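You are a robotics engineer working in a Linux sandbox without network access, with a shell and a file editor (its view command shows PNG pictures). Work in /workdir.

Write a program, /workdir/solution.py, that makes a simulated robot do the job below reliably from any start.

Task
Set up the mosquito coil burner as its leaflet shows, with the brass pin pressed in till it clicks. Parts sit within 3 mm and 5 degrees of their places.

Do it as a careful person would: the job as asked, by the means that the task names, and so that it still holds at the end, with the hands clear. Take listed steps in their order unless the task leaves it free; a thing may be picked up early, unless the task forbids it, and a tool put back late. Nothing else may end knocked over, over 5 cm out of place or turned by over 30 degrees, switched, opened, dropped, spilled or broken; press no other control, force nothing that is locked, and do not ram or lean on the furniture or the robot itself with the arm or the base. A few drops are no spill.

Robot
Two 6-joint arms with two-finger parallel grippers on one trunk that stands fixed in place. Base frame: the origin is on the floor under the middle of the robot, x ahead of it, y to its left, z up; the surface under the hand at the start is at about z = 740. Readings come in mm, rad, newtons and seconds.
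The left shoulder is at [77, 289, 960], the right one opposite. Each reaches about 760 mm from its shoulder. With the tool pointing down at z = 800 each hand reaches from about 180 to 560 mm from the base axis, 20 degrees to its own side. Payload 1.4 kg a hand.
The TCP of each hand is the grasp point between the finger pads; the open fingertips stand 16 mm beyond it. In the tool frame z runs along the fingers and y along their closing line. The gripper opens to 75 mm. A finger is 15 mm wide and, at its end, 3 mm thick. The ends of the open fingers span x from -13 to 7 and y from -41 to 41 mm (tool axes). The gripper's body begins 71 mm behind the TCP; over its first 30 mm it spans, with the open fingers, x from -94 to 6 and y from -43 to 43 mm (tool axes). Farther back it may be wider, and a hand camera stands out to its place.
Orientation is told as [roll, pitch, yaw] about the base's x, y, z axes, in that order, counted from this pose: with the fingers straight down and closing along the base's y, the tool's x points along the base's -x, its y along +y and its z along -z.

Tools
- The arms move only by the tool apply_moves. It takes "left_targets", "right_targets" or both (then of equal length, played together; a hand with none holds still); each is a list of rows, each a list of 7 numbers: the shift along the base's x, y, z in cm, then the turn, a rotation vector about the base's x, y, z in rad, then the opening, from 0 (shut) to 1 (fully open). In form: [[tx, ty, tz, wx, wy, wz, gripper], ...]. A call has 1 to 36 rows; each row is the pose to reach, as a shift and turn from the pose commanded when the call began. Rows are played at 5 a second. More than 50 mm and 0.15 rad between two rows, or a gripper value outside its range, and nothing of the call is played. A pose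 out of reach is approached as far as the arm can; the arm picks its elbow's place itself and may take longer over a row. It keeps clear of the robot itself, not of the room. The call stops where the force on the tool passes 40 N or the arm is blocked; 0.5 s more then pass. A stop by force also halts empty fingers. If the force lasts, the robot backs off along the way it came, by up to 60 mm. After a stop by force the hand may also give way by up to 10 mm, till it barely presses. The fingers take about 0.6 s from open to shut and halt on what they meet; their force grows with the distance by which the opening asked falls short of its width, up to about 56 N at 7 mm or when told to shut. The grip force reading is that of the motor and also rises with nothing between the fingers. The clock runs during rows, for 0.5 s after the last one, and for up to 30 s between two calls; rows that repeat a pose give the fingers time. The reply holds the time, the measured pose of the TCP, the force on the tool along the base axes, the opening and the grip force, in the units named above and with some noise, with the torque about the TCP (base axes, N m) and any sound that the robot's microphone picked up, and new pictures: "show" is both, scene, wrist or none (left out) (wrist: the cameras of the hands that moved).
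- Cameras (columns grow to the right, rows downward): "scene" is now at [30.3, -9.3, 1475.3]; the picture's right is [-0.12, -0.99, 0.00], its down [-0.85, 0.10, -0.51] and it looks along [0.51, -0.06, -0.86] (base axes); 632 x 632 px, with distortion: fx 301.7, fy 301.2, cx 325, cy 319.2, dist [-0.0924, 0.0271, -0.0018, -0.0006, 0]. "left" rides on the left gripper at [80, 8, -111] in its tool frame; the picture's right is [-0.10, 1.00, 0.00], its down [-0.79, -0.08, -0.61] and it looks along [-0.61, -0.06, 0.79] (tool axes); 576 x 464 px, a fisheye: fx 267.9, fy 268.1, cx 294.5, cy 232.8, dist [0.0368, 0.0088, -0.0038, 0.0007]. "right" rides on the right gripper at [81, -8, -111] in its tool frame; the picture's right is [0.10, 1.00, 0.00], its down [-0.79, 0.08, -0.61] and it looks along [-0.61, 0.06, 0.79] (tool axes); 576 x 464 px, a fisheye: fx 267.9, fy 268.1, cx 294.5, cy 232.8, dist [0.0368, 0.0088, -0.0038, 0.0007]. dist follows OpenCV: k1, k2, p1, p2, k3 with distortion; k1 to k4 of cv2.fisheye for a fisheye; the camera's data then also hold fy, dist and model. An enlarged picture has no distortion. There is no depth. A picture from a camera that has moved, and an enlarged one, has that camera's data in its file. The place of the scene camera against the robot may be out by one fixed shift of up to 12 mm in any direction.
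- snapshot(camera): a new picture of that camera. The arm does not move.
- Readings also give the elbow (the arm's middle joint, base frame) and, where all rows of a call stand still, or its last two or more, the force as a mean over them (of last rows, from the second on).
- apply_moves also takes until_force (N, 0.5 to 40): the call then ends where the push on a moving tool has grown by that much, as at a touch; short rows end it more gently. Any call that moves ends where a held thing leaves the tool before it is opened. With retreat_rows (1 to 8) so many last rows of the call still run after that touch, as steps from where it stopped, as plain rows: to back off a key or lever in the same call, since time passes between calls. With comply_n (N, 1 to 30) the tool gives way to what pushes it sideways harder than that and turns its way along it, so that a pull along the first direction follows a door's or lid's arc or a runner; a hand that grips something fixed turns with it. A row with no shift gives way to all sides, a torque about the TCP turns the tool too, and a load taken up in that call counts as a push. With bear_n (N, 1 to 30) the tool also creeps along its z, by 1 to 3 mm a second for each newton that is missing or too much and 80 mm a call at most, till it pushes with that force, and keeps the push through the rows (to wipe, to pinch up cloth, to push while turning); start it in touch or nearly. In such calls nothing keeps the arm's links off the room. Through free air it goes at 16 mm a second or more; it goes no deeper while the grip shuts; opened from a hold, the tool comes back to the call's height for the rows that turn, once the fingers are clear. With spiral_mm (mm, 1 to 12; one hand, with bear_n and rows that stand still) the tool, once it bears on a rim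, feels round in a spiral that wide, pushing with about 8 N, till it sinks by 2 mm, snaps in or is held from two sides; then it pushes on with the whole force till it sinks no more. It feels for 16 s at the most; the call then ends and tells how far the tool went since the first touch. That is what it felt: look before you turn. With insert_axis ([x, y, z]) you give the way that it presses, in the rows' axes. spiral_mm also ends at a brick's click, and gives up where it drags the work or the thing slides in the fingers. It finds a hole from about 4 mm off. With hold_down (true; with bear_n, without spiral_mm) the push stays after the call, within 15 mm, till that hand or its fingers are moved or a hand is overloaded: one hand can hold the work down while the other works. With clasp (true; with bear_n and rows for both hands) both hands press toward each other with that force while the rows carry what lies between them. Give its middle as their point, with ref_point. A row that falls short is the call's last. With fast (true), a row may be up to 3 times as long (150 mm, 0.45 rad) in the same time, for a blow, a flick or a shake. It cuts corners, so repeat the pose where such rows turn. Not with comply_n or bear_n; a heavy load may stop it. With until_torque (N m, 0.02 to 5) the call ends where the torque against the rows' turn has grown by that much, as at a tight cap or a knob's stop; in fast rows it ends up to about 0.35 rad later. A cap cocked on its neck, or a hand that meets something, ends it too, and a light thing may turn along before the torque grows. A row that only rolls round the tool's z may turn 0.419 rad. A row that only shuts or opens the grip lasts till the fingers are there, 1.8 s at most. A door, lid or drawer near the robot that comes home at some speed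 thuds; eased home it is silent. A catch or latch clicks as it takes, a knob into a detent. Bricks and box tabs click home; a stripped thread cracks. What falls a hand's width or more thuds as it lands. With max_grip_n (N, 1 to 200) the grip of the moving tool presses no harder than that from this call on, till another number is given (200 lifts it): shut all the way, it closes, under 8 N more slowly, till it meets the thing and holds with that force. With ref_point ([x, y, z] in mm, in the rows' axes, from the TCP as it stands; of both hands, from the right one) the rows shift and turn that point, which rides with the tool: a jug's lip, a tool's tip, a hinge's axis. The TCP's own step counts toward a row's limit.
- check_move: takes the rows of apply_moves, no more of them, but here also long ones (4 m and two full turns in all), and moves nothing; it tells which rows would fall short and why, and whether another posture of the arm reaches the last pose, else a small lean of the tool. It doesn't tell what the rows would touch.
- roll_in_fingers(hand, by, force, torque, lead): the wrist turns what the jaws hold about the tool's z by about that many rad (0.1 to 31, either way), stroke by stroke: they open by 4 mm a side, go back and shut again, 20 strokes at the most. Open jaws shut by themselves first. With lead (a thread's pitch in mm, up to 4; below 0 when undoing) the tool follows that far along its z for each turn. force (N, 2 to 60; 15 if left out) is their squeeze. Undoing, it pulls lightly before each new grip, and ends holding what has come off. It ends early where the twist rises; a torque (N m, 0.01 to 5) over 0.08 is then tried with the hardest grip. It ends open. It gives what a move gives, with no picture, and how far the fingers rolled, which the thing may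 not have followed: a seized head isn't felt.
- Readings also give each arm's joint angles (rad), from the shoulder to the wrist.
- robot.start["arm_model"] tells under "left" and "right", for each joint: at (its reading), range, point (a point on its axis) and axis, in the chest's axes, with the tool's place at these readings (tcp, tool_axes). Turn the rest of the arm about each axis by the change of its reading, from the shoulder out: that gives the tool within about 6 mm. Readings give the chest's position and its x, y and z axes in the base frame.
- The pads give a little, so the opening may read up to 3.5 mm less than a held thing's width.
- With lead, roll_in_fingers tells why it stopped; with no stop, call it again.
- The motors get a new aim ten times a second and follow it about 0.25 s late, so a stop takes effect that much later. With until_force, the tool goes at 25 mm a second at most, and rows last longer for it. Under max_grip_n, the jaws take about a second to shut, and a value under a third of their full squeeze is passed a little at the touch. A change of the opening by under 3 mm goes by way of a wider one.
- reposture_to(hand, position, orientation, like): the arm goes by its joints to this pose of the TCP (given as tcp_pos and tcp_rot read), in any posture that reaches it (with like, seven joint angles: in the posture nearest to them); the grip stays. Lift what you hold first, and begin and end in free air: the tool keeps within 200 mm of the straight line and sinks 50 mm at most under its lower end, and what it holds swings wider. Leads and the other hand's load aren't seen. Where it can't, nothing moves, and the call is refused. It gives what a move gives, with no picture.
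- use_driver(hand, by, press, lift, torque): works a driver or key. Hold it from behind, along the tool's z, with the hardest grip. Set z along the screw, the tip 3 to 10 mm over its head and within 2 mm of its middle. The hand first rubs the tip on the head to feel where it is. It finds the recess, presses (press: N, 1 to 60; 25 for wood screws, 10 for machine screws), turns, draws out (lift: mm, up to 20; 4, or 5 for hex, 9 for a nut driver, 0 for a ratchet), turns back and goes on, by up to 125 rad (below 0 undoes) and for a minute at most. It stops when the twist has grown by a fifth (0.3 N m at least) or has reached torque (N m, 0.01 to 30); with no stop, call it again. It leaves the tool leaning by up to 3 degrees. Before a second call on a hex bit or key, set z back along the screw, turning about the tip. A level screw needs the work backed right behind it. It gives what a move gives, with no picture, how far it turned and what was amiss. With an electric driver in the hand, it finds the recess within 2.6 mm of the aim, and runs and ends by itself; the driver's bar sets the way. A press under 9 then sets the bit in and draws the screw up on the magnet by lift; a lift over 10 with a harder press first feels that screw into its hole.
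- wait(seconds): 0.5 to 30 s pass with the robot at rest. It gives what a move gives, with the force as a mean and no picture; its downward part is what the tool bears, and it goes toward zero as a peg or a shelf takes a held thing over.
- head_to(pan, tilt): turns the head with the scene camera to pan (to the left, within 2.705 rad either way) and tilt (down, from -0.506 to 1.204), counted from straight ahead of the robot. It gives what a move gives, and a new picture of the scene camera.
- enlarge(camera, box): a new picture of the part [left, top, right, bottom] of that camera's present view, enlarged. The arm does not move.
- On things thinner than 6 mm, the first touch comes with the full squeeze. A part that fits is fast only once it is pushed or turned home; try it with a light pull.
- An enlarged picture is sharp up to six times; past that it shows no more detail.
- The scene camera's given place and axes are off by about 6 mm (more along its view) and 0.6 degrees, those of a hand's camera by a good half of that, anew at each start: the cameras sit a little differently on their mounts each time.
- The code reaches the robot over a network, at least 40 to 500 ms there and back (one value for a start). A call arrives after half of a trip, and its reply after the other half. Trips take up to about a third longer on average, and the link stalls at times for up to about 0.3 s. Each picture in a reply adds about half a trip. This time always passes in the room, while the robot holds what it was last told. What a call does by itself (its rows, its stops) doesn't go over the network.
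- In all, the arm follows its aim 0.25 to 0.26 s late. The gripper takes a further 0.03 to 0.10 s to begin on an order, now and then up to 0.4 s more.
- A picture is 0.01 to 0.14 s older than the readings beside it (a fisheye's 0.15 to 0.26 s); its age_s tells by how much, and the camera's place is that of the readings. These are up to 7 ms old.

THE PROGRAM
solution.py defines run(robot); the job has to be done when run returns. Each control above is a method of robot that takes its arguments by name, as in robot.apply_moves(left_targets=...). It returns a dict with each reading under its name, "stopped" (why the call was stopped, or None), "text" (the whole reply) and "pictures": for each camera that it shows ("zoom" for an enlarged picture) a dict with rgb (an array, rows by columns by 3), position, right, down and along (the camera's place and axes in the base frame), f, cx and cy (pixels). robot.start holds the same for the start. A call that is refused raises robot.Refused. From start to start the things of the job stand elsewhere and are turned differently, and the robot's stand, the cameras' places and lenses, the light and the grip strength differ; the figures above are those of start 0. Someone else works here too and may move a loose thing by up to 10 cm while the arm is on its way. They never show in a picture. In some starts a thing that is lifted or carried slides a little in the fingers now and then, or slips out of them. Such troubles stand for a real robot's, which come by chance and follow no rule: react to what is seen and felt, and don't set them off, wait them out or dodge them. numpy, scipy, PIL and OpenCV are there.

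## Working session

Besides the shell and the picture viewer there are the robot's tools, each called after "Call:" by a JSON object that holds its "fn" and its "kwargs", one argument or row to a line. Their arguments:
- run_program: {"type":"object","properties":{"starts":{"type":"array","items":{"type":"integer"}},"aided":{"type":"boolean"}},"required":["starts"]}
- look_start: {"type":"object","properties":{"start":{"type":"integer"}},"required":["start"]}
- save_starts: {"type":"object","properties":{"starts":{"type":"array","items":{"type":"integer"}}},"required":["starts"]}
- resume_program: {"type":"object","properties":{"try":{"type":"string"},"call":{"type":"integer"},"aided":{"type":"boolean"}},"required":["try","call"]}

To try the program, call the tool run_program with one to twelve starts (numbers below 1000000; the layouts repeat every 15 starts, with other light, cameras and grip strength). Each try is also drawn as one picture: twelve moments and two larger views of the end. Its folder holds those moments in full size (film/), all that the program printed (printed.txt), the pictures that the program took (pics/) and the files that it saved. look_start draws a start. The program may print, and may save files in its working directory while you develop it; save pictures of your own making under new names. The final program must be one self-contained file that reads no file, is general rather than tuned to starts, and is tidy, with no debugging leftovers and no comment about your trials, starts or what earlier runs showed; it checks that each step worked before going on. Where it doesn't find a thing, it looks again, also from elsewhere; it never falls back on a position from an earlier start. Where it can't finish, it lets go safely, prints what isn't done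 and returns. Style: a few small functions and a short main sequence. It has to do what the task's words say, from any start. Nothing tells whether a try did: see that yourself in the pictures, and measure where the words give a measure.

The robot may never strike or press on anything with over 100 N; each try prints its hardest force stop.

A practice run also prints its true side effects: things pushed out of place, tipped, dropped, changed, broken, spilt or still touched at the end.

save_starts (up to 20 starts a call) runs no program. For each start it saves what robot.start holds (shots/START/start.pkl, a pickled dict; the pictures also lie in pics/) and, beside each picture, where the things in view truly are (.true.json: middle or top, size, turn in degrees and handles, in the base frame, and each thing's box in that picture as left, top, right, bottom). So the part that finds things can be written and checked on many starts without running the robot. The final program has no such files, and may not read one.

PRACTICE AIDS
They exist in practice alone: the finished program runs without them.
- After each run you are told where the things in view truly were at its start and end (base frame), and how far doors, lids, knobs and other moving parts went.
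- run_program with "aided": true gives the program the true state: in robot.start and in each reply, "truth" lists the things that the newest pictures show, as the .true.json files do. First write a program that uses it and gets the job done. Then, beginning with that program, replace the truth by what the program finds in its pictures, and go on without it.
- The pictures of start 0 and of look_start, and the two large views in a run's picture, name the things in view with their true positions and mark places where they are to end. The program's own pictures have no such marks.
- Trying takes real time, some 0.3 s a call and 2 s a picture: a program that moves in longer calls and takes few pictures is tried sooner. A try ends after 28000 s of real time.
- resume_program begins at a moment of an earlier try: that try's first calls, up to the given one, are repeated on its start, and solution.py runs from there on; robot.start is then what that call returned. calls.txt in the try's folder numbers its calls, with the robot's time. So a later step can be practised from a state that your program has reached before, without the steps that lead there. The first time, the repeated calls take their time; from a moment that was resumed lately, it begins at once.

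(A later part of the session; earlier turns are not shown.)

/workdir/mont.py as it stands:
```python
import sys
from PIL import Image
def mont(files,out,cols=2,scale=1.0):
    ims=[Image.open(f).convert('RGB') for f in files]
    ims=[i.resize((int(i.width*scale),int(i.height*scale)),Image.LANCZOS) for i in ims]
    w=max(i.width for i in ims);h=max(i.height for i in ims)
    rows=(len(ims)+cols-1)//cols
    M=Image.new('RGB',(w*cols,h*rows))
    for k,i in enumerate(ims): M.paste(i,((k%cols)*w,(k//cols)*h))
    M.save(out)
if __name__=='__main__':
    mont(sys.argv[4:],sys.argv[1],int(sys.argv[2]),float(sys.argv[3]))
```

View /workdir/tmp/a.png

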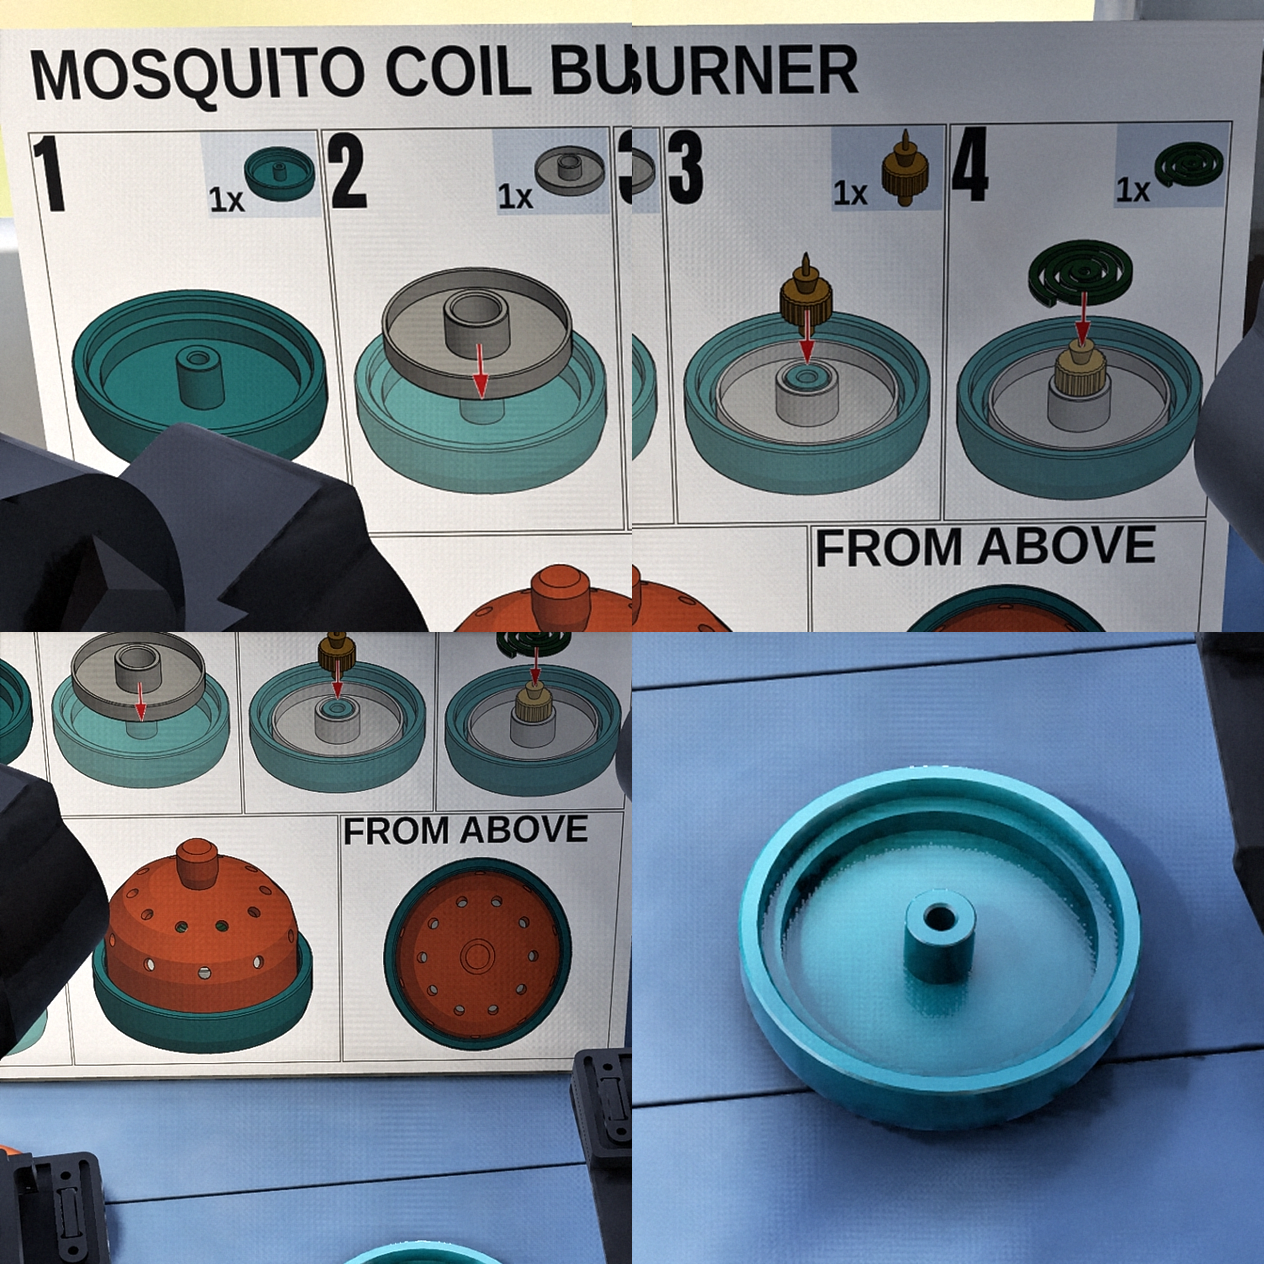

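View /workdir/tmp/b.png

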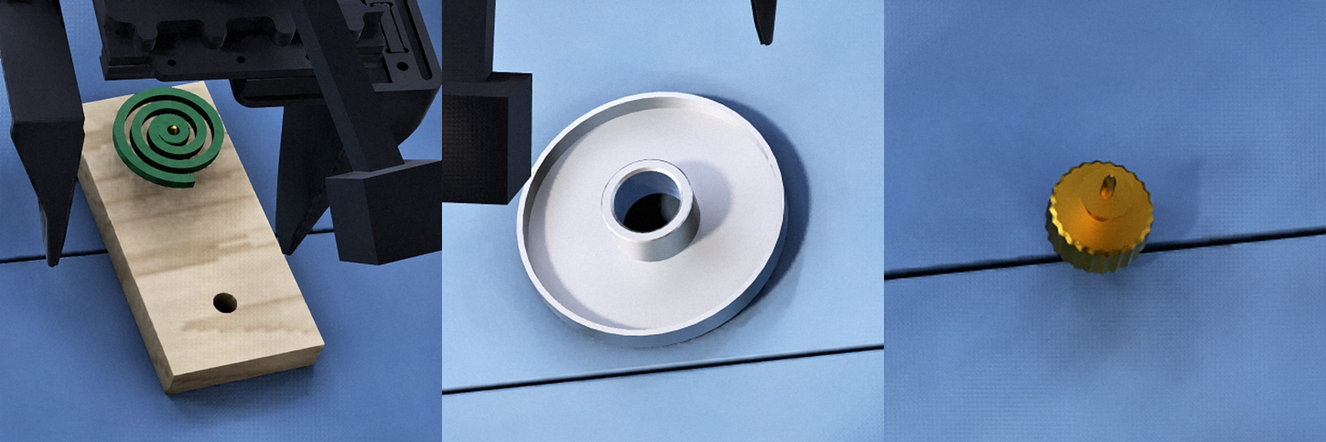

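View /workdir/runs/001_start0/film.png

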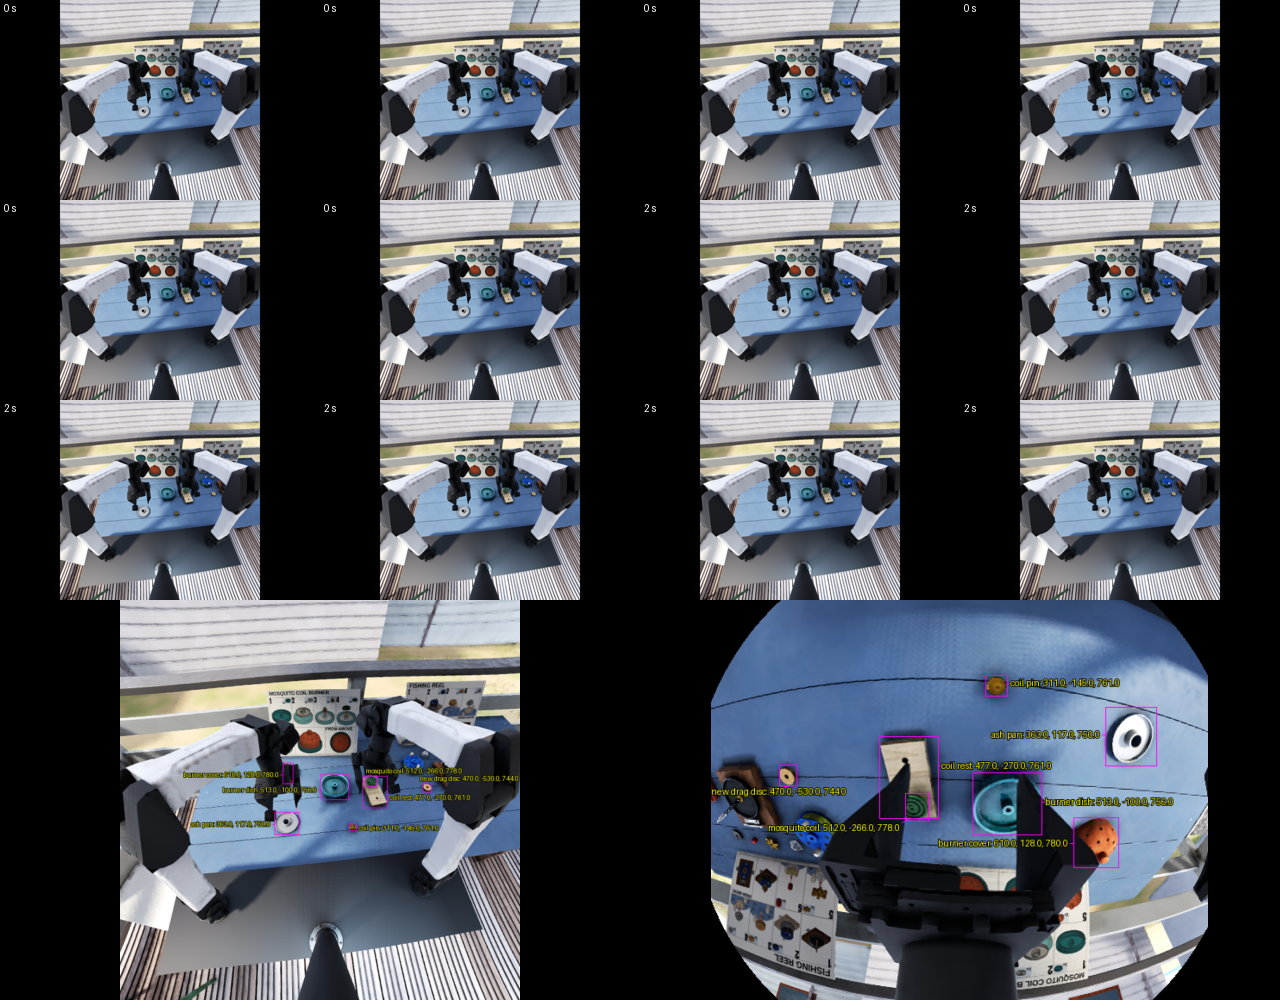

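```bash
cd /workdir; python3 - <<'E'
import json,pickle
for s in range(15):
    st=pickle.load(open(f'shots/{s}/start.pkl','rb'))
    T={}
    for c in ['scene','left','right']:
        for t in json.load(open(f'shots/{s}/pics/000_{c}.true.json'))['things']:
            T[t['name']]=t
    print(s,st['left_tcp_pos'],st['right_tcp_pos'],st['head pan, tilt'],st['chest position'])
    for n,t in T.items(): print('   ',n,t['centre'],t['size'],t['yaw'],t['tilt'],t['foot_top_z'],t.get('handles',''))
E
python3 mont.py tmp/a.png 3 0.8 shots/{1,2,3,4,5,6}/pics/000_scene.png;python3 mont.py tmp/b.png 3 0.8 shots/{7,8,9,10,11,12,13,14}/pics/000_scene.png
```

```text
0 [321.4, 95.9, 961.7] [346.6, -187.3, 961.9] [-0.12, 1.031] [-0.2, -0.1, 960.0]
    burner dish [513.0, -100.0, 756.0] [126.0, 126.0, 33.0] 62.0 0 [740.0, 773.0] 
    ash pan [363.0, 117.0, 750.0] [94.0, 94.0, 20.0] 34.0 0 [740.0, 760.0] [[363.0, 117.0, 753.0]]
    mosquito coil [512.0, -266.0, 778.0] [54.0, 51.0, 5.0] -83.0 0 [776.0, 781.0] 
    burner cover [610.0, 128.0, 780.0] [110.0, 110.0, 80.0] -76.0 0 [740.0, 820.0] [[610.0, 128.0, 811.0]]
    coil pin [311.0, -145.0, 761.0] [26.0, 26.0, 43.0] -12.0 0 [740.0, 783.0] 
    coil rest [477.0, -270.0, 761.0] [70.0, 150.0, 43.0] -83.0 0 [740.0, 783.0] 
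    new drag disc [470.0, -530.0, 744.0] [38.0, 36.0, 9.0] -90.0 0 [740.0, 749.0] 
1 [260.2, 88.8, 1009.6] [325.8, -222.1, 961.5] [-0.134, 1.011] [0.1, 0.1, 960.0]
    burner dish [396.0, 28.0, 756.0] [126.0, 126.0, 33.0] -157.0 0 [740.0, 773.0] 
    ash pan [601.0, -108.0, 750.0] [94.0, 94.0, 20.0] 51.0 0 [740.0, 760.0] [[601.0, -108.0, 753.0]]
    mosquito coil [510.0, -314.0, 778.0] [54.0, 51.0, 5.0] -90.0 0 [776.0, 781.0] 
    burner cover [602.0, 76.0, 780.0] [110.0, 110.0, 80.0] -76.0 0 [740.0, 820.0] [[602.0, 76.0, 811.0]]
    coil pin [391.0, -94.0, 761.0] [26.0, 26.0, 43.0] -85.0 0 [740.0, 783.0] 
    coil rest [475.0, -314.0, 761.0] [70.0, 150.0, 43.0] -90.0 0 [740.0, 783.0] 
2 [291.8, 160.7, 1026.1] [272.5, -446.6, 1013.3] [0.237, 1.108] [-0.2, -0.0, 959.9]
    burner dish [411.0, -25.0, 756.0] [126.0, 126.0, 33.0] -2.0 0 [740.0, 773.0] 
    ash pan [387.0, 170.0, 750.0] [94.0, 94.0, 20.0] 54.0 0 [740.0, 760.0] [[387.0, 170.0, 753.0]]
    mosquito coil [629.0, -164.0, 778.0] [54.0, 51.0, 5.0] -91.0 0 [776.0, 781.0] 
    burner cover [604.0, 169.0, 780.0] [110.0, 110.0, 80.0] 80.0 0 [740.0, 820.0] [[604.0, 169.0, 811.0]]
    coil pin [500.0, 94.0, 761.0] [26.0, 26.0, 43.0] 156.0 0 [740.0, 783.0] 
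    new drag disc [470.0, -430.0, 744.0] [38.0, 36.0, 9.0] -90.0 0 [740.0, 749.0] 
    reel spool [610.0, -405.0, 765.0] [100.0, 100.0, 50.0] -90.0 0 [740.0, 790.0] [[610.0, -405.0, 773.0]]
3 [287.8, 420.2, 958.1] [320.4, -230.3, 1010.1] [-0.267, 0.986] [0.1, -0.1, 960.0]
    burner dish [384.0, -97.0, 756.0] [126.0, 126.0, 33.0] 84.0 0 [740.0, 773.0] 
    ash pan [369.0, 123.0, 750.0] [94.0, 94.0, 20.0] 154.0 0 [740.0, 760.0] [[369.0, 123.0, 753.0]]
    mosquito coil [524.0, -279.0, 778.0] [54.0, 51.0, 5.0] -81.0 0 [776.0, 781.0] 
    burner cover [572.0, -25.0, 780.0] [110.0, 110.0, 80.0] -34.0 0 [740.0, 820.0] [[572.0, -25.0, 811.0]]
    coil pin [645.0, -182.0, 761.0] [26.0, 26.0, 43.0] 25.0 0 [740.0, 783.0] 
    coil rest [490.0, -285.0, 761.0] [70.0, 150.0, 43.0] -81.0 0 [740.0, 783.0] 
    new drag disc [470.0, -530.0, 744.0] [38.0, 36.0, 9.0] -90.0 0 [740.0, 749.0] 
4 [257.4, 464.7, 960.0] [264.4, -459.9, 994.6] [0.15, 1.028] [0.1, -0.0, 959.9]
    burner dish [359.0, 15.0, 756.0] [126.0, 126.0, 33.0] -29.0 0 [740.0, 773.0] 
    ash pan [502.0, 179.0, 750.0] [94.0, 94.0, 20.0] -92.0 0 [740.0, 760.0] [[502.0, 179.0, 753.0]]
    mosquito coil [606.0, -127.0, 778.0] [54.0, 51.0, 5.0] -98.0 0 [776.0, 781.0] 
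    burner cover [660.0, 184.0, 780.0] [110.0, 110.0, 80.0] -33.0 0 [740.0, 820.0] [[660.0, 184.0, 811.0]]
    coil pin [496.0, -214.0, 761.0] [26.0, 26.0, 43.0] -71.0 0 [740.0, 783.0] 
    new drag disc [470.0, -430.0, 744.0] [38.0, 36.0, 9.0] -90.0 0 [740.0, 749.0] 
    reel spool [610.0, -405.0, 765.0] [100.0, 100.0, 50.0] -90.0 0 [740.0, 790.0] [[610.0, -405.0, 773.0]]
5 [322.9, 80.9, 963.3] [372.4, -216.1, 961.8] [-0.012, 1.035] [-0.1, -0.2, 959.9]
    burner dish [447.0, -42.0, 756.0] [126.0, 126.0, 33.0] 33.0 0 [740.0, 773.0] 
    ash pan [599.0, 226.0, 750.0] [94.0, 94.0, 20.0] 70.0 0 [740.0, 760.0] [[599.0, 226.0, 753.0]]
    mosquito coil [556.0, -270.0, 778.0] [54.0, 51.0, 5.0] -106.0 0 [776.0, 781.0] 
    burner cover [630.0, 11.0, 780.0] [110.0, 110.0, 80.0] 95.0 0 [740.0, 820.0] [[630.0, 11.0, 811.0]]
    coil pin [299.0, -199.0, 761.0] [26.0, 26.0, 43.0] -167.0 0 [740.0, 783.0] 
    coil rest [522.0, -260.0, 761.0] [70.0, 150.0, 43.0] -106.0 0 [740.0, 783.0] 
    new drag disc [470.0, -530.0, 744.0] [38.0, 36.0, 9.0] -90.0 0 [740.0, 749.0] 
    reel spool [610.0, -505.0, 765.0] [100.0, 100.0, 50.0] -90.0 0 [740.0, 790.0] [[610.0, -505.0, 773.0]]
6 [333.3, 211.0, 962.4] [309.8, -122.2, 962.3] [0.124, 1.007] [0.0, 0.0, 959.9]
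    burner dish [400.0, 83.0, 756.0] [126.0, 126.0, 33.0] -5.0 0 [740.0, 773.0] 
    ash pan [494.0, 351.0, 750.0] [94.0, 94.0, 20.0] -92.0 0 [740.0, 760.0] [[494.0, 351.0, 753.0]]
    mosquito coil [498.0, -50.0, 778.0] [54.0, 51.0, 5.0] -87.0 0 [776.0, 781.0] 
    burner cover [658.0, -52.0, 780.0] [110.0, 110.0, 80.0] -3.0 0 [740.0, 820.0] [[658.0, -52.0, 811.0]]
    coil pin [505.0, -199.0, 761.0] [26.0, 26.0, 43.0] 96.0 0 [740.0, 783.0] 
    coil rest [463.0, -52.0, 761.0] [70.0, 150.0, 43.0] -87.0 0 [740.0, 783.0] 
    new drag disc [470.0, -330.0, 744.0] [38.0, 36.0, 9.0] -90.0 0 [740.0, 749.0] 
    reel spool [610.0, -305.0, 765.0] [100.0, 100.0, 50.0] -90.0 0 [740.0, 790.0] [[610.0, -305.0, 773.0]]
7 [323.7, 280.4, 961.5] [266.8, -73.4, 1010.8] [0.26, 1.148] [0.1, 0.1, 960.1]
    burner dish [447.0, 72.0, 756.0] [126.0, 126.0, 33.0] 59.0 0 [740.0, 773.0] 
    ash pan [652.0, 34.0, 750.0] [94.0, 94.0, 20.0] -28.0 0 [740.0, 760.0] [[652.0, 34.0, 753.0]]
    mosquito coil [489.0, -120.0, 778.0] [54.0, 51.0, 5.0] -86.0 0 [776.0, 781.0] 
    burner cover [521.0, 356.0, 780.0] [110.0, 110.0, 80.0] 94.0 0 [740.0, 820.0] [[521.0, 356.0, 811.0]]
    coil pin [530.0, 237.0, 761.0] [26.0, 26.0, 43.0] -179.0 0 [740.0, 783.0] 
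    coil rest [454.0, -122.0, 761.0] [70.0, 150.0, 43.0] -86.0 0 [740.0, 783.0] 
    new drag disc [470.0, -380.0, 744.0] [38.0, 36.0, 9.0] -90.0 0 [740.0, 749.0] 
8 [337.4, 204.7, 962.3] [267.6, -59.8, 961.9] [0.188, 1.014] [0.0, 0.2, 960.0]
    burner dish [417.0, 41.0, 756.0] [126.0, 126.0, 33.0] -45.0 0 [740.0, 773.0] 
    ash pan [427.0, 251.0, 750.0] [94.0, 94.0, 20.0] -119.0 0 [740.0, 760.0] [[427.0, 251.0, 753.0]]
    mosquito coil [460.0, -145.0, 778.0] [54.0, 51.0, 5.0] -116.0 0 [776.0, 781.0] 
    burner cover [634.0, 256.0, 780.0] [110.0, 110.0, 80.0] -43.0 0 [740.0, 820.0] [[634.0, 256.0, 811.0]]
    coil pin [569.0, 83.0, 761.0] [26.0, 26.0, 43.0] -67.0 0 [740.0, 783.0] 
    coil rest [429.0, -130.0, 761.0] [70.0, 150.0, 43.0] -116.0 0 [740.0, 783.0] 
9 [326.8, 217.0, 963.3] [286.1, -424.8, 979.5] [0.106, 1.15] [-0.0, 0.0, 960.1]
    burner dish [486.0, 47.0, 756.0] [126.0, 126.0, 33.0] -153.0 0 [740.0, 773.0] 
    ash pan [351.0, 210.0, 750.0] [94.0, 94.0, 20.0] 178.0 0 [740.0, 760.0] [[351.0, 210.0, 753.0]]
    mosquito coil [510.0, -99.0, 778.0] [54.0, 51.0, 5.0] -94.0 0 [776.0, 781.0] 
    burner cover [586.0, 313.0, 780.0] [110.0, 110.0, 80.0] -141.0 0 [740.0, 820.0] [[586.0, 313.0, 811.0]]
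    coil pin [610.0, 16.0, 761.0] [26.0, 26.0, 43.0] 33.0 0 [740.0, 783.0] 
    new drag disc [470.0, -380.0, 744.0] [38.0, 36.0, 9.0] -90.0 0 [740.0, 749.0] 
    reel spool [610.0, -355.0, 765.0] [100.0, 100.0, 50.0] -90.0 0 [740.0, 790.0] [[610.0, -355.0, 773.0]]
    coil rest [475.0, -96.0, 761.0] [70.0, 150.0, 43.0] -94.0 0 [740.0, 783.0] 
    scrap tray [490.0, -730.0, 751.0] [115.0, 90.0, 22.0] -90.0 0 [740.0, 762.0] 
10 [321.3, 99.6, 961.9] [303.3, -137.3, 961.9] [-0.024, 1.014] [-0.1, 0.1, 960.1]
    burner dish [418.0, -11.0, 756.0] [126.0, 126.0, 33.0] -140.0 0 [740.0, 773.0] 
    ash pan [535.0, 232.0, 750.0] [94.0, 94.0, 20.0] 132.0 0 [740.0, 760.0] [[535.0, 232.0, 753.0]]
    mosquito coil [574.0, -287.0, 778.0] [54.0, 51.0, 5.0] -111.0 0 [776.0, 781.0] 
    burner cover [615.0, -68.0, 780.0] [110.0, 110.0, 80.0] -157.0 0 [740.0, 820.0] [[615.0, -68.0, 811.0]]
    coil pin [394.0, -183.0, 761.0] [26.0, 26.0, 43.0] -1.0 0 [740.0, 783.0] 
    coil rest [542.0, -275.0, 761.0] [70.0, 150.0, 43.0] -111.0 0 [740.0, 783.0] 
11 [320.0, 100.3, 962.5] [254.2, -473.5, 960.0] [0.258, 1.145] [0.0, -0.2, 959.9]
    burner dish [413.0, -31.0, 756.0] [126.0, 126.0, 33.0] -133.0 0 [740.0, 773.0] 
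    ash pan [395.0, 206.0, 750.0] [94.0, 94.0, 20.0] 4.0 0 [740.0, 760.0] [[395.0, 206.0, 753.0]]
    mosquito coil [426.0, -195.0, 778.0] [54.0, 51.0, 5.0] -50.0 0 [776.0, 781.0] 
    burner cover [588.0, 97.0, 780.0] [110.0, 110.0, 80.0] 14.0 0 [740.0, 820.0] [[588.0, 97.0, 811.0]]
    coil pin [605.0, -194.0, 761.0] [26.0, 26.0, 43.0] -67.0 0 [740.0, 783.0] 
    new drag disc [470.0, -530.0, 744.0] [38.0, 36.0, 9.0] -90.0 0 [740.0, 749.0] 
    coil rest [399.0, -217.0, 761.0] [70.0, 150.0, 43.0] -50.0 0 [740.0, 783.0] 
    reel spool [610.0, -505.0, 765.0] [100.0, 100.0, 50.0] -90.0 0 [740.0, 790.0] [[610.0, -505.0, 773.0]]
12 [306.0, 132.1, 961.6] [262.2, -464.5, 959.9] [0.075, 1.037] [0.0, -0.2, 959.9]
    burner dish [487.0, 48.0, 756.0] [126.0, 126.0, 33.0] 173.0 0 [740.0, 773.0] 
    ash pan [638.0, 14.0, 750.0] [94.0, 94.0, 20.0] 20.0 0 [740.0, 760.0] [[638.0, 14.0, 753.0]]
    mosquito coil [426.0, -237.0, 778.0] [54.0, 51.0, 5.0] -76.0 0 [776.0, 781.0] 
    burner cover [519.0, 245.0, 780.0] [110.0, 110.0, 80.0] 5.0 0 [740.0, 820.0] [[519.0, 245.0, 811.0]]
    coil pin [422.0, -127.0, 761.0] [26.0, 26.0, 43.0] -41.0 0 [740.0, 783.0] 
    new drag disc [470.0, -530.0, 744.0] [38.0, 36.0, 9.0] -90.0 0 [740.0, 749.0] 
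    coil rest [392.0, -246.0, 761.0] [70.0, 150.0, 43.0] -76.0 0 [740.0, 783.0] 
    reel spool [610.0, -505.0, 765.0] [100.0, 100.0, 50.0] -90.0 0 [740.0, 790.0] [[610.0, -505.0, 773.0]]
13 [265.6, 455.0, 959.1] [256.6, -469.7, 960.9] [0.007, 0.942] [0.2, 0.0, 959.8]
    burner dish [419.0, 19.0, 756.0] [126.0, 126.0, 33.0] 50.0 0 [740.0, 773.0] 
    ash pan [506.0, 227.0, 750.0] [94.0, 94.0, 20.0] -116.0 0 [740.0, 760.0] [[506.0, 227.0, 753.0]]
    mosquito coil [475.0, -178.0, 778.0] [54.0, 51.0, 5.0] -84.0 0 [776.0, 781.0] 
    burner cover [716.0, 66.0, 780.0] [110.0, 110.0, 80.0] -73.0 0 [740.0, 820.0] [[716.0, 66.0, 811.0]]
    coil pin [596.0, -258.0, 761.0] [26.0, 26.0, 43.0] -130.0 0 [740.0, 783.0] 
    new drag disc [520.0, -480.0, 744.0] [38.0, 36.0, 9.0] -90.0 0 [740.0, 749.0] 
    coil rest [440.0, -182.0, 761.0] [70.0, 150.0, 43.0] -84.0 0 [740.0, 783.0] 
14 [304.9, 133.9, 962.5] [259.6, -466.2, 959.6] [-0.131, 0.939] [0.0, 0.0, 959.9]
    burner dish [501.0, 27.0, 756.0] [126.0, 126.0, 33.0] 143.0 0 [740.0, 773.0] 
    ash pan [509.0, 257.0, 750.0] [94.0, 94.0, 20.0] -66.0 0 [740.0, 760.0] [[509.0, 257.0, 753.0]]
    mosquito coil [489.0, -135.0, 778.0] [54.0, 51.0, 5.0] -68.0 0 [776.0, 781.0] 
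    burner cover [702.0, 12.0, 780.0] [110.0, 110.0, 80.0] 32.0 0 [740.0, 820.0] [[702.0, 12.0, 811.0]]
    coil pin [334.0, -226.0, 761.0] [26.0, 26.0, 43.0] 69.0 0 [740.0, 783.0] 
    new drag disc [520.0, -480.0, 744.0] [38.0, 36.0, 9.0] -90.0 0 [740.0, 749.0] 
    coil rest [457.0, -148.0, 761.0] [70.0, 150.0, 43.0] -68.0 0 [740.0, 783.0] 
    reel spool [660.0, -455.0, 765.0] [100.0, 100.0, 50.0] -90.0 0 [740.0, 790.0] [[660.0, -455.0, 773.0]]
```

View /workdir/tmp/a.png

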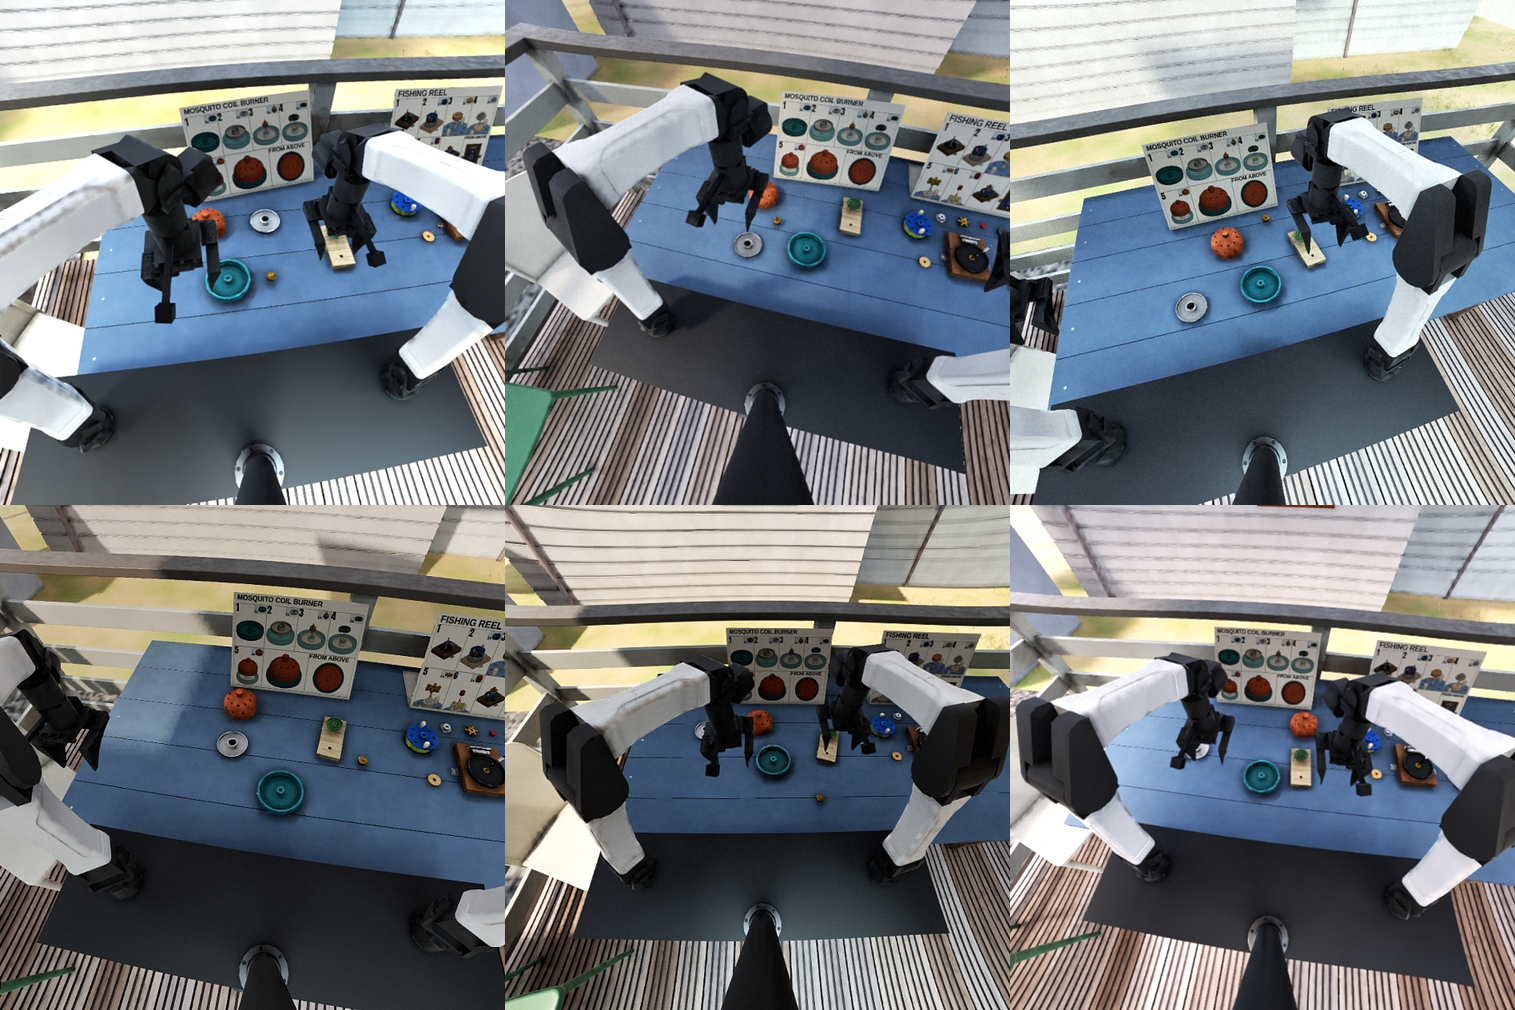

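View /workdir/tmp/b.png

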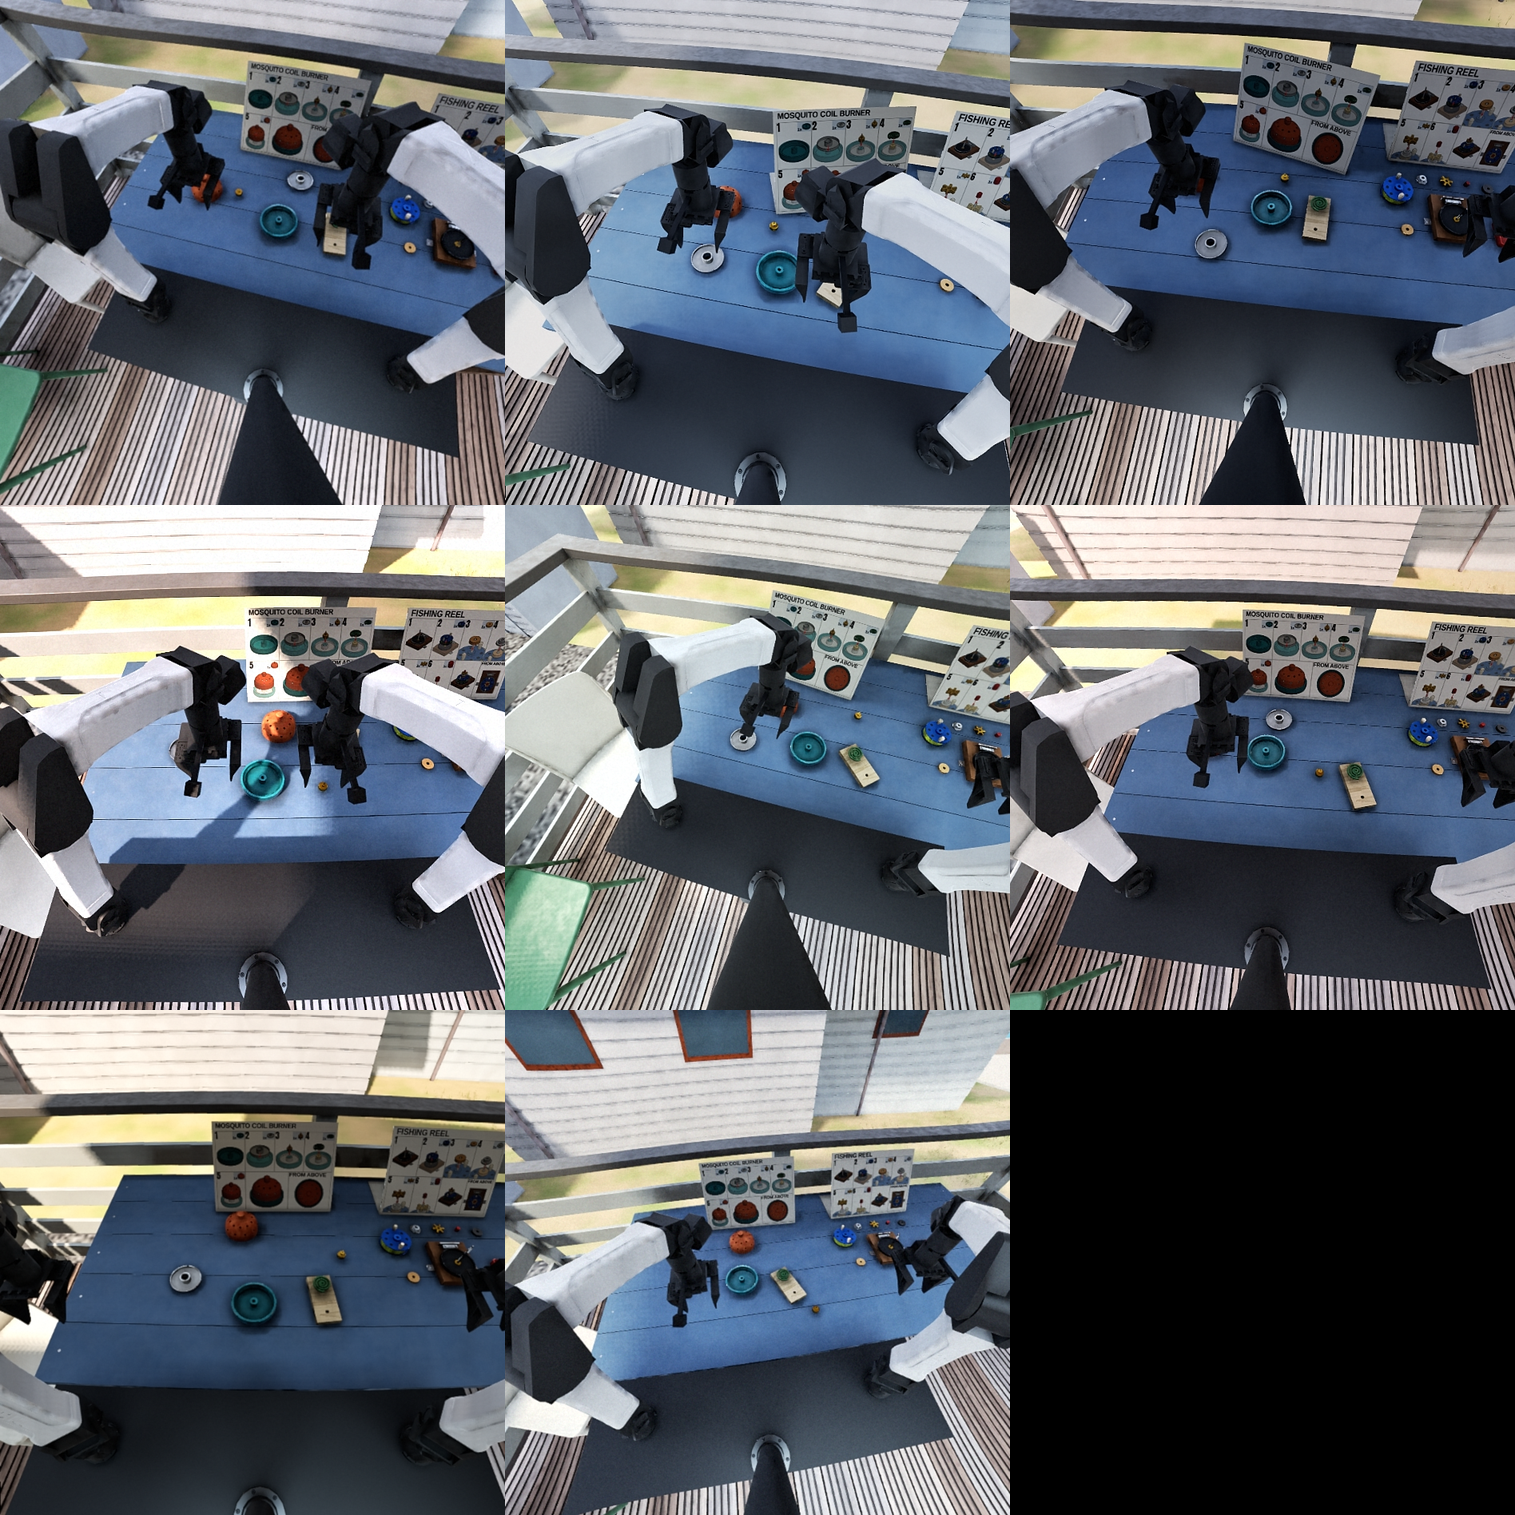

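```bash
cd /workdir; cat > explib.py <<'E'
import numpy as np, pickle
from scipy.spatial.transform import Rotation as Rot
R0=np.diag([-1.,1,-1])
def pose(r,h):
    return np.array(r[h+'_tcp_pos'],float), Rot.from_euler('xyz',r[h+'_tcp_rot']).as_matrix()@R0
def orient(yaw,tilt):
    return Rot.from_euler('yz',[-tilt,yaw]).as_matrix()@R0
class Arm:
    def __init__(s,robot,h):
        s.robot,s.h=robot,h; s.r=robot.start; s.p,s.R=pose(s.r,h); s.g=s.r[h+'_finger_gap']/75
    def go(s,p,R=None,g=None,step=30,hold=1,**k):
        p=np.array(p,float); R=s.R if R is None else R; g=s.g if g is None else g
        d=p-s.p; w=Rot.from_matrix(R@s.R.T).as_rotvec()
        n=int(max(1,np.ceil(np.linalg.norm(d)/step),np.ceil(np.linalg.norm(w)/0.12)))
        rows=[list(d*i/n/10)+list(w*i/n)+[g] for i in range(1,n+1)]
        rows+=[rows[-1]]*hold
        s.r=s.robot.apply_moves(**{s.h+'_targets':[[float(x) for x in r] for r in rows]},**k)
        s.p,s.R,s.g=p,R,g
        return s.r
    def rep(s,tag=''):
        p,R=pose(s.r,s.h)
        print(tag,'cmd',s.p.round(1),'err',(p-s.p).round(1),'rot',np.degrees(Rot.from_matrix(R@s.R.T).as_rotvec()).round(2),'F',s.r[s.h+'_wrist_force'],'gap',s.r[s.h+'_finger_gap'],s.r[s.h+'_grasp_force'],s.r['stopped'],'t',s.r['time'])
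def proj(pic,P):
    P=np.atleast_2d(P)-pic['position']
    X=np.stack([P@pic['right'],P@pic['down'],P@pic['along']],-1)
    if pic.get('model')=='fisheye':
        r=np.hypot(X[:,0],X[:,1]);t=np.arctan2(r,X[:,2]);k=pic['dist']
        td=t*(1+k[0]*t**2+k[1]*t**4+k[2]*t**6+k[3]*t**8)
        x,y=X[:,0]*td/r,X[:,1]*td/r
    else:
        x,y=X[:,0]/X[:,2],X[:,1]/X[:,2]
        if 'dist' in pic:
            k1,k2,p1,p2,k3=pic['dist'];r2=x*x+y*y;f=1+k1*r2+k2*r2**2+k3*r2**3
            x,y=x*f+2*p1*x*y+p2*(r2+2*x*x),y*f+p1*(r2+2*y*y)+2*p2*x*y
    return np.stack([x*pic['f']+pic['cx'],y*pic.get('fy',pic['f'])+pic['cy']],-1)
E
cat > solution.py <<'E'
import sys; sys.path.insert(0,'/workdir')
from explib import *
import os
def run(robot):
    print(os.getcwd())
    T={t['name']:np.array(t['centre']) for t in robot.start['truth']}
    A=Arm(robot,'right'); L=Arm(robot,'left')
    L.go([260,460,960],orient(0.3,0)); L.rep('L')
    def shots(tag):
        r=A.go(A.p,show='wrist'); A.rep(tag)
        robot.enlarge(camera='right',box=[194,100,394,300])
    for n,dz in [('coil pin',55),('burner dish',60),('mosquito coil',40)]:
        p=T[n]; yaw=np.arctan2(p[1]+300,p[0]-60)
        A.go(p+[0,0,140],orient(yaw,0)); shots(n)
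        A.go(p+[0,0,dz]); shots(n)
        if n=='burner dish':
            for ax in range(3):
                for sg in (1,-1):
                    for i in range(6):
                        d=np.zeros(3);d[ax]=sg*1.0
                        A.go(A.p+d,hold=0);A.rep()
        A.go(p+[0,0,140])
    print(A.r['text'])
    robot.enlarge(camera='scene',box=[228,135,388,255])
E
```

```text
(no output)
```

Call:
{"fn": "run_program", "kwargs": {
  "starts": [0],
  "aided": true
}}

```text
start 0: the program ran to its end; ended at 61 s after 59 calls; force stops 0; side effects: none; picture: runs/003_start0/film.png
truly, at the start (base frame, mm): burner dish middle [513.0, -100.0, 756.0], turned 62.0 degrees; ash pan middle [363.0, 117.0, 750.0], turned 34.0 degrees; mosquito coil middle [512.0, -266.0, 778.0], turned -83.0 degrees; burner cover middle [610.0, 128.0, 780.0], turned -76.0 degrees; coil pin middle [311.0, -145.0, 761.0], turned -12.0 degrees; coil rest middle [477.0, -270.0, 761.0], turned -83.0 degrees; new drag disc middle [470.0, -530.0, 744.0], turned -90.0 degrees
truly, at the end (base frame, mm): burner dish middle [513.0, -100.0, 756.0], turned 62.0 degrees; ash pan middle [363.0, 117.0, 750.0], turned 34.0 degrees; mosquito coil middle [512.0, -266.0, 778.0], turned -83.0 degrees; burner cover middle [610.0, 128.0, 780.0], turned -76.0 degrees; coil pin middle [258.0, -223.0, 752.0], turned -50.0 degrees; coil rest middle [477.0, -270.0, 761.0], turned -83.0 degrees; new drag disc middle [470.0, -530.0, 744.0], turned -90.0 degrees; reel spool middle [610.0, -505.0, 765.0], turned -90.0 degrees; burner leaflet middle [820.0, -39.0, 873.0], turned -95.0 degrees; pressure plate middle [680.0, -605.0, 746.0], turned -90.0 degrees
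 -0.4] gap 75.0 0.0 None t 39.9
 cmd [ 513. -100.  817.] err [-41.   -9.8  -7.4] rot [-0.3   0.93  1.56] F [0.6, 0.7, -1.0] gap 75.0 0.1 None t 40.8
 cmd [ 513. -100.  818.] err [-41.4  -9.6  -8.4] rot [-0.35  1.04  1.67] F [0.5, -0.3, -1.0] gap 75.0 0.0 None t 41.7
 cmd [ 513. -100.  819.] err [-40.9  -9.6  -9.1] rot [-0.3   0.93  1.56] F [1.5, 1.1, -0.5] gap 75.0 0.1 None t 42.6
 cmd [ 513. -100.  820.] err [-41.1  -9.9 -10. ] rot [-0.35  1.04  1.56] F [0.7, 0.0, -0.2] gap 75.0 0.1 None t 43.5
 cmd [ 513. -100.  821.] err [-41.8 -10.2 -10.1] rot [-0.4   1.14  1.56] F [-2.1, -0.4, -1.2] gap 75.0 0.1 None t 44.5
 cmd [ 513. -100.  822.] err [-41.4  -9.8 -10.6] rot [-0.35  1.04  1.67] F [0.9, 0.5, -0.3] gap 75.0 0.1 None t 45.4
 cmd [ 513. -100.  821.] err [-41.1  -9.7  -9.6] rot [-0.3   0.93  1.56] F [1.5, 0.3, -0.5] gap 75.0 0.0 None t 46.3
 cmd [ 513. -100.  820.] err [-41.5  -9.2  -8.5] rot [-0.35  0.91  1.67] F [1.5, -0.1, -0.4] gap 75.0 0.1 None t 47.2
 cmd [ 513. -100.  819.] err [-40.7  -9.7  -7.1] rot [-0.28  0.88  1.62] F [1.7, 1.8, 0.1] gap 75.0 0.1 None t 48.1
 cmd [ 513. -100.  818.] err [-40.9  -9.7  -6.4] rot [-0.33  0.99  1.62] F [1.6, 0.6, 0.3] gap 75.0 0.1 None t 49.0
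 cmd [ 513. -100.  817.] err [-41.1  -9.5  -5.4] rot [-0.3   0.93  1.67] F [0.6, 0.6, -0.2] gap 75.0 0.0 None t 49.9
 cmd [ 513. -100.  816.] err [-40.   -9.5  -4.5] rot [-0.18  0.67  1.56] F [1.4, 0.0, 0.3] gap 75.0 0.0 None t 50.8
mosquito coil cmd [ 512. -266.  918.] err [-35.7  -8.4  -4.2] rot [-0.21  0.39  1.08] F [2.5, 0.1, -0.2] gap 75.0 0.0 None t 55.6
mosquito coil cmd [ 512. -266.  818.] err [-34.2  -8.    9.1] rot [-0.09 -0.99  1.2 ] F [0.5, -0.8, -0.1] gap 75.0 0.1 None t 58.9
time: 60.9
left_tcp_pos: [260.8, 462.0, 961.7]
left_tcp_rot: [0.007, -0.002, 0.304]
left_wrist_force: [-0.5, -0.3, -0.5]
left_ft_torque: [0.01, 0.01, -0.02]
left_finger_gap: 75.0
left_grasp_force: 0.0
left_joint angles: [-0.621, 0.101, 0.0, 1.791, 1.244, 1.576, -0.318]
left_elbow: [97.9, 327.2, 1222.9]
right_tcp_pos: [472.9, -274.4, 910.7]
right_tcp_rot: [-0.003, 0.014, 0.094]
right_wrist_force: [0.1, 0.9, -0.4]
right_ft_torque: [0.01, -0.03, -0.03]
right_finger_gap: 75.0
right_grasp_force: 0.0
right_joint angles: [0.066, 0.796, 0.0, 0.991, 1.368, 1.574, -0.028]
right_elbow: [268.0, -285.9, 1145.0]
right joints allow a turn about the tool's z of: [2.094, -2.094]
chest position: [-0.2, -0.1, 960.0]
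chest axes: [[1.0, 0.0, 0.0], [0.0, 1.0, 0.0], [0.0, 0.0, 1.0]]
head pan, tilt: [-0.12, 1.031]
```

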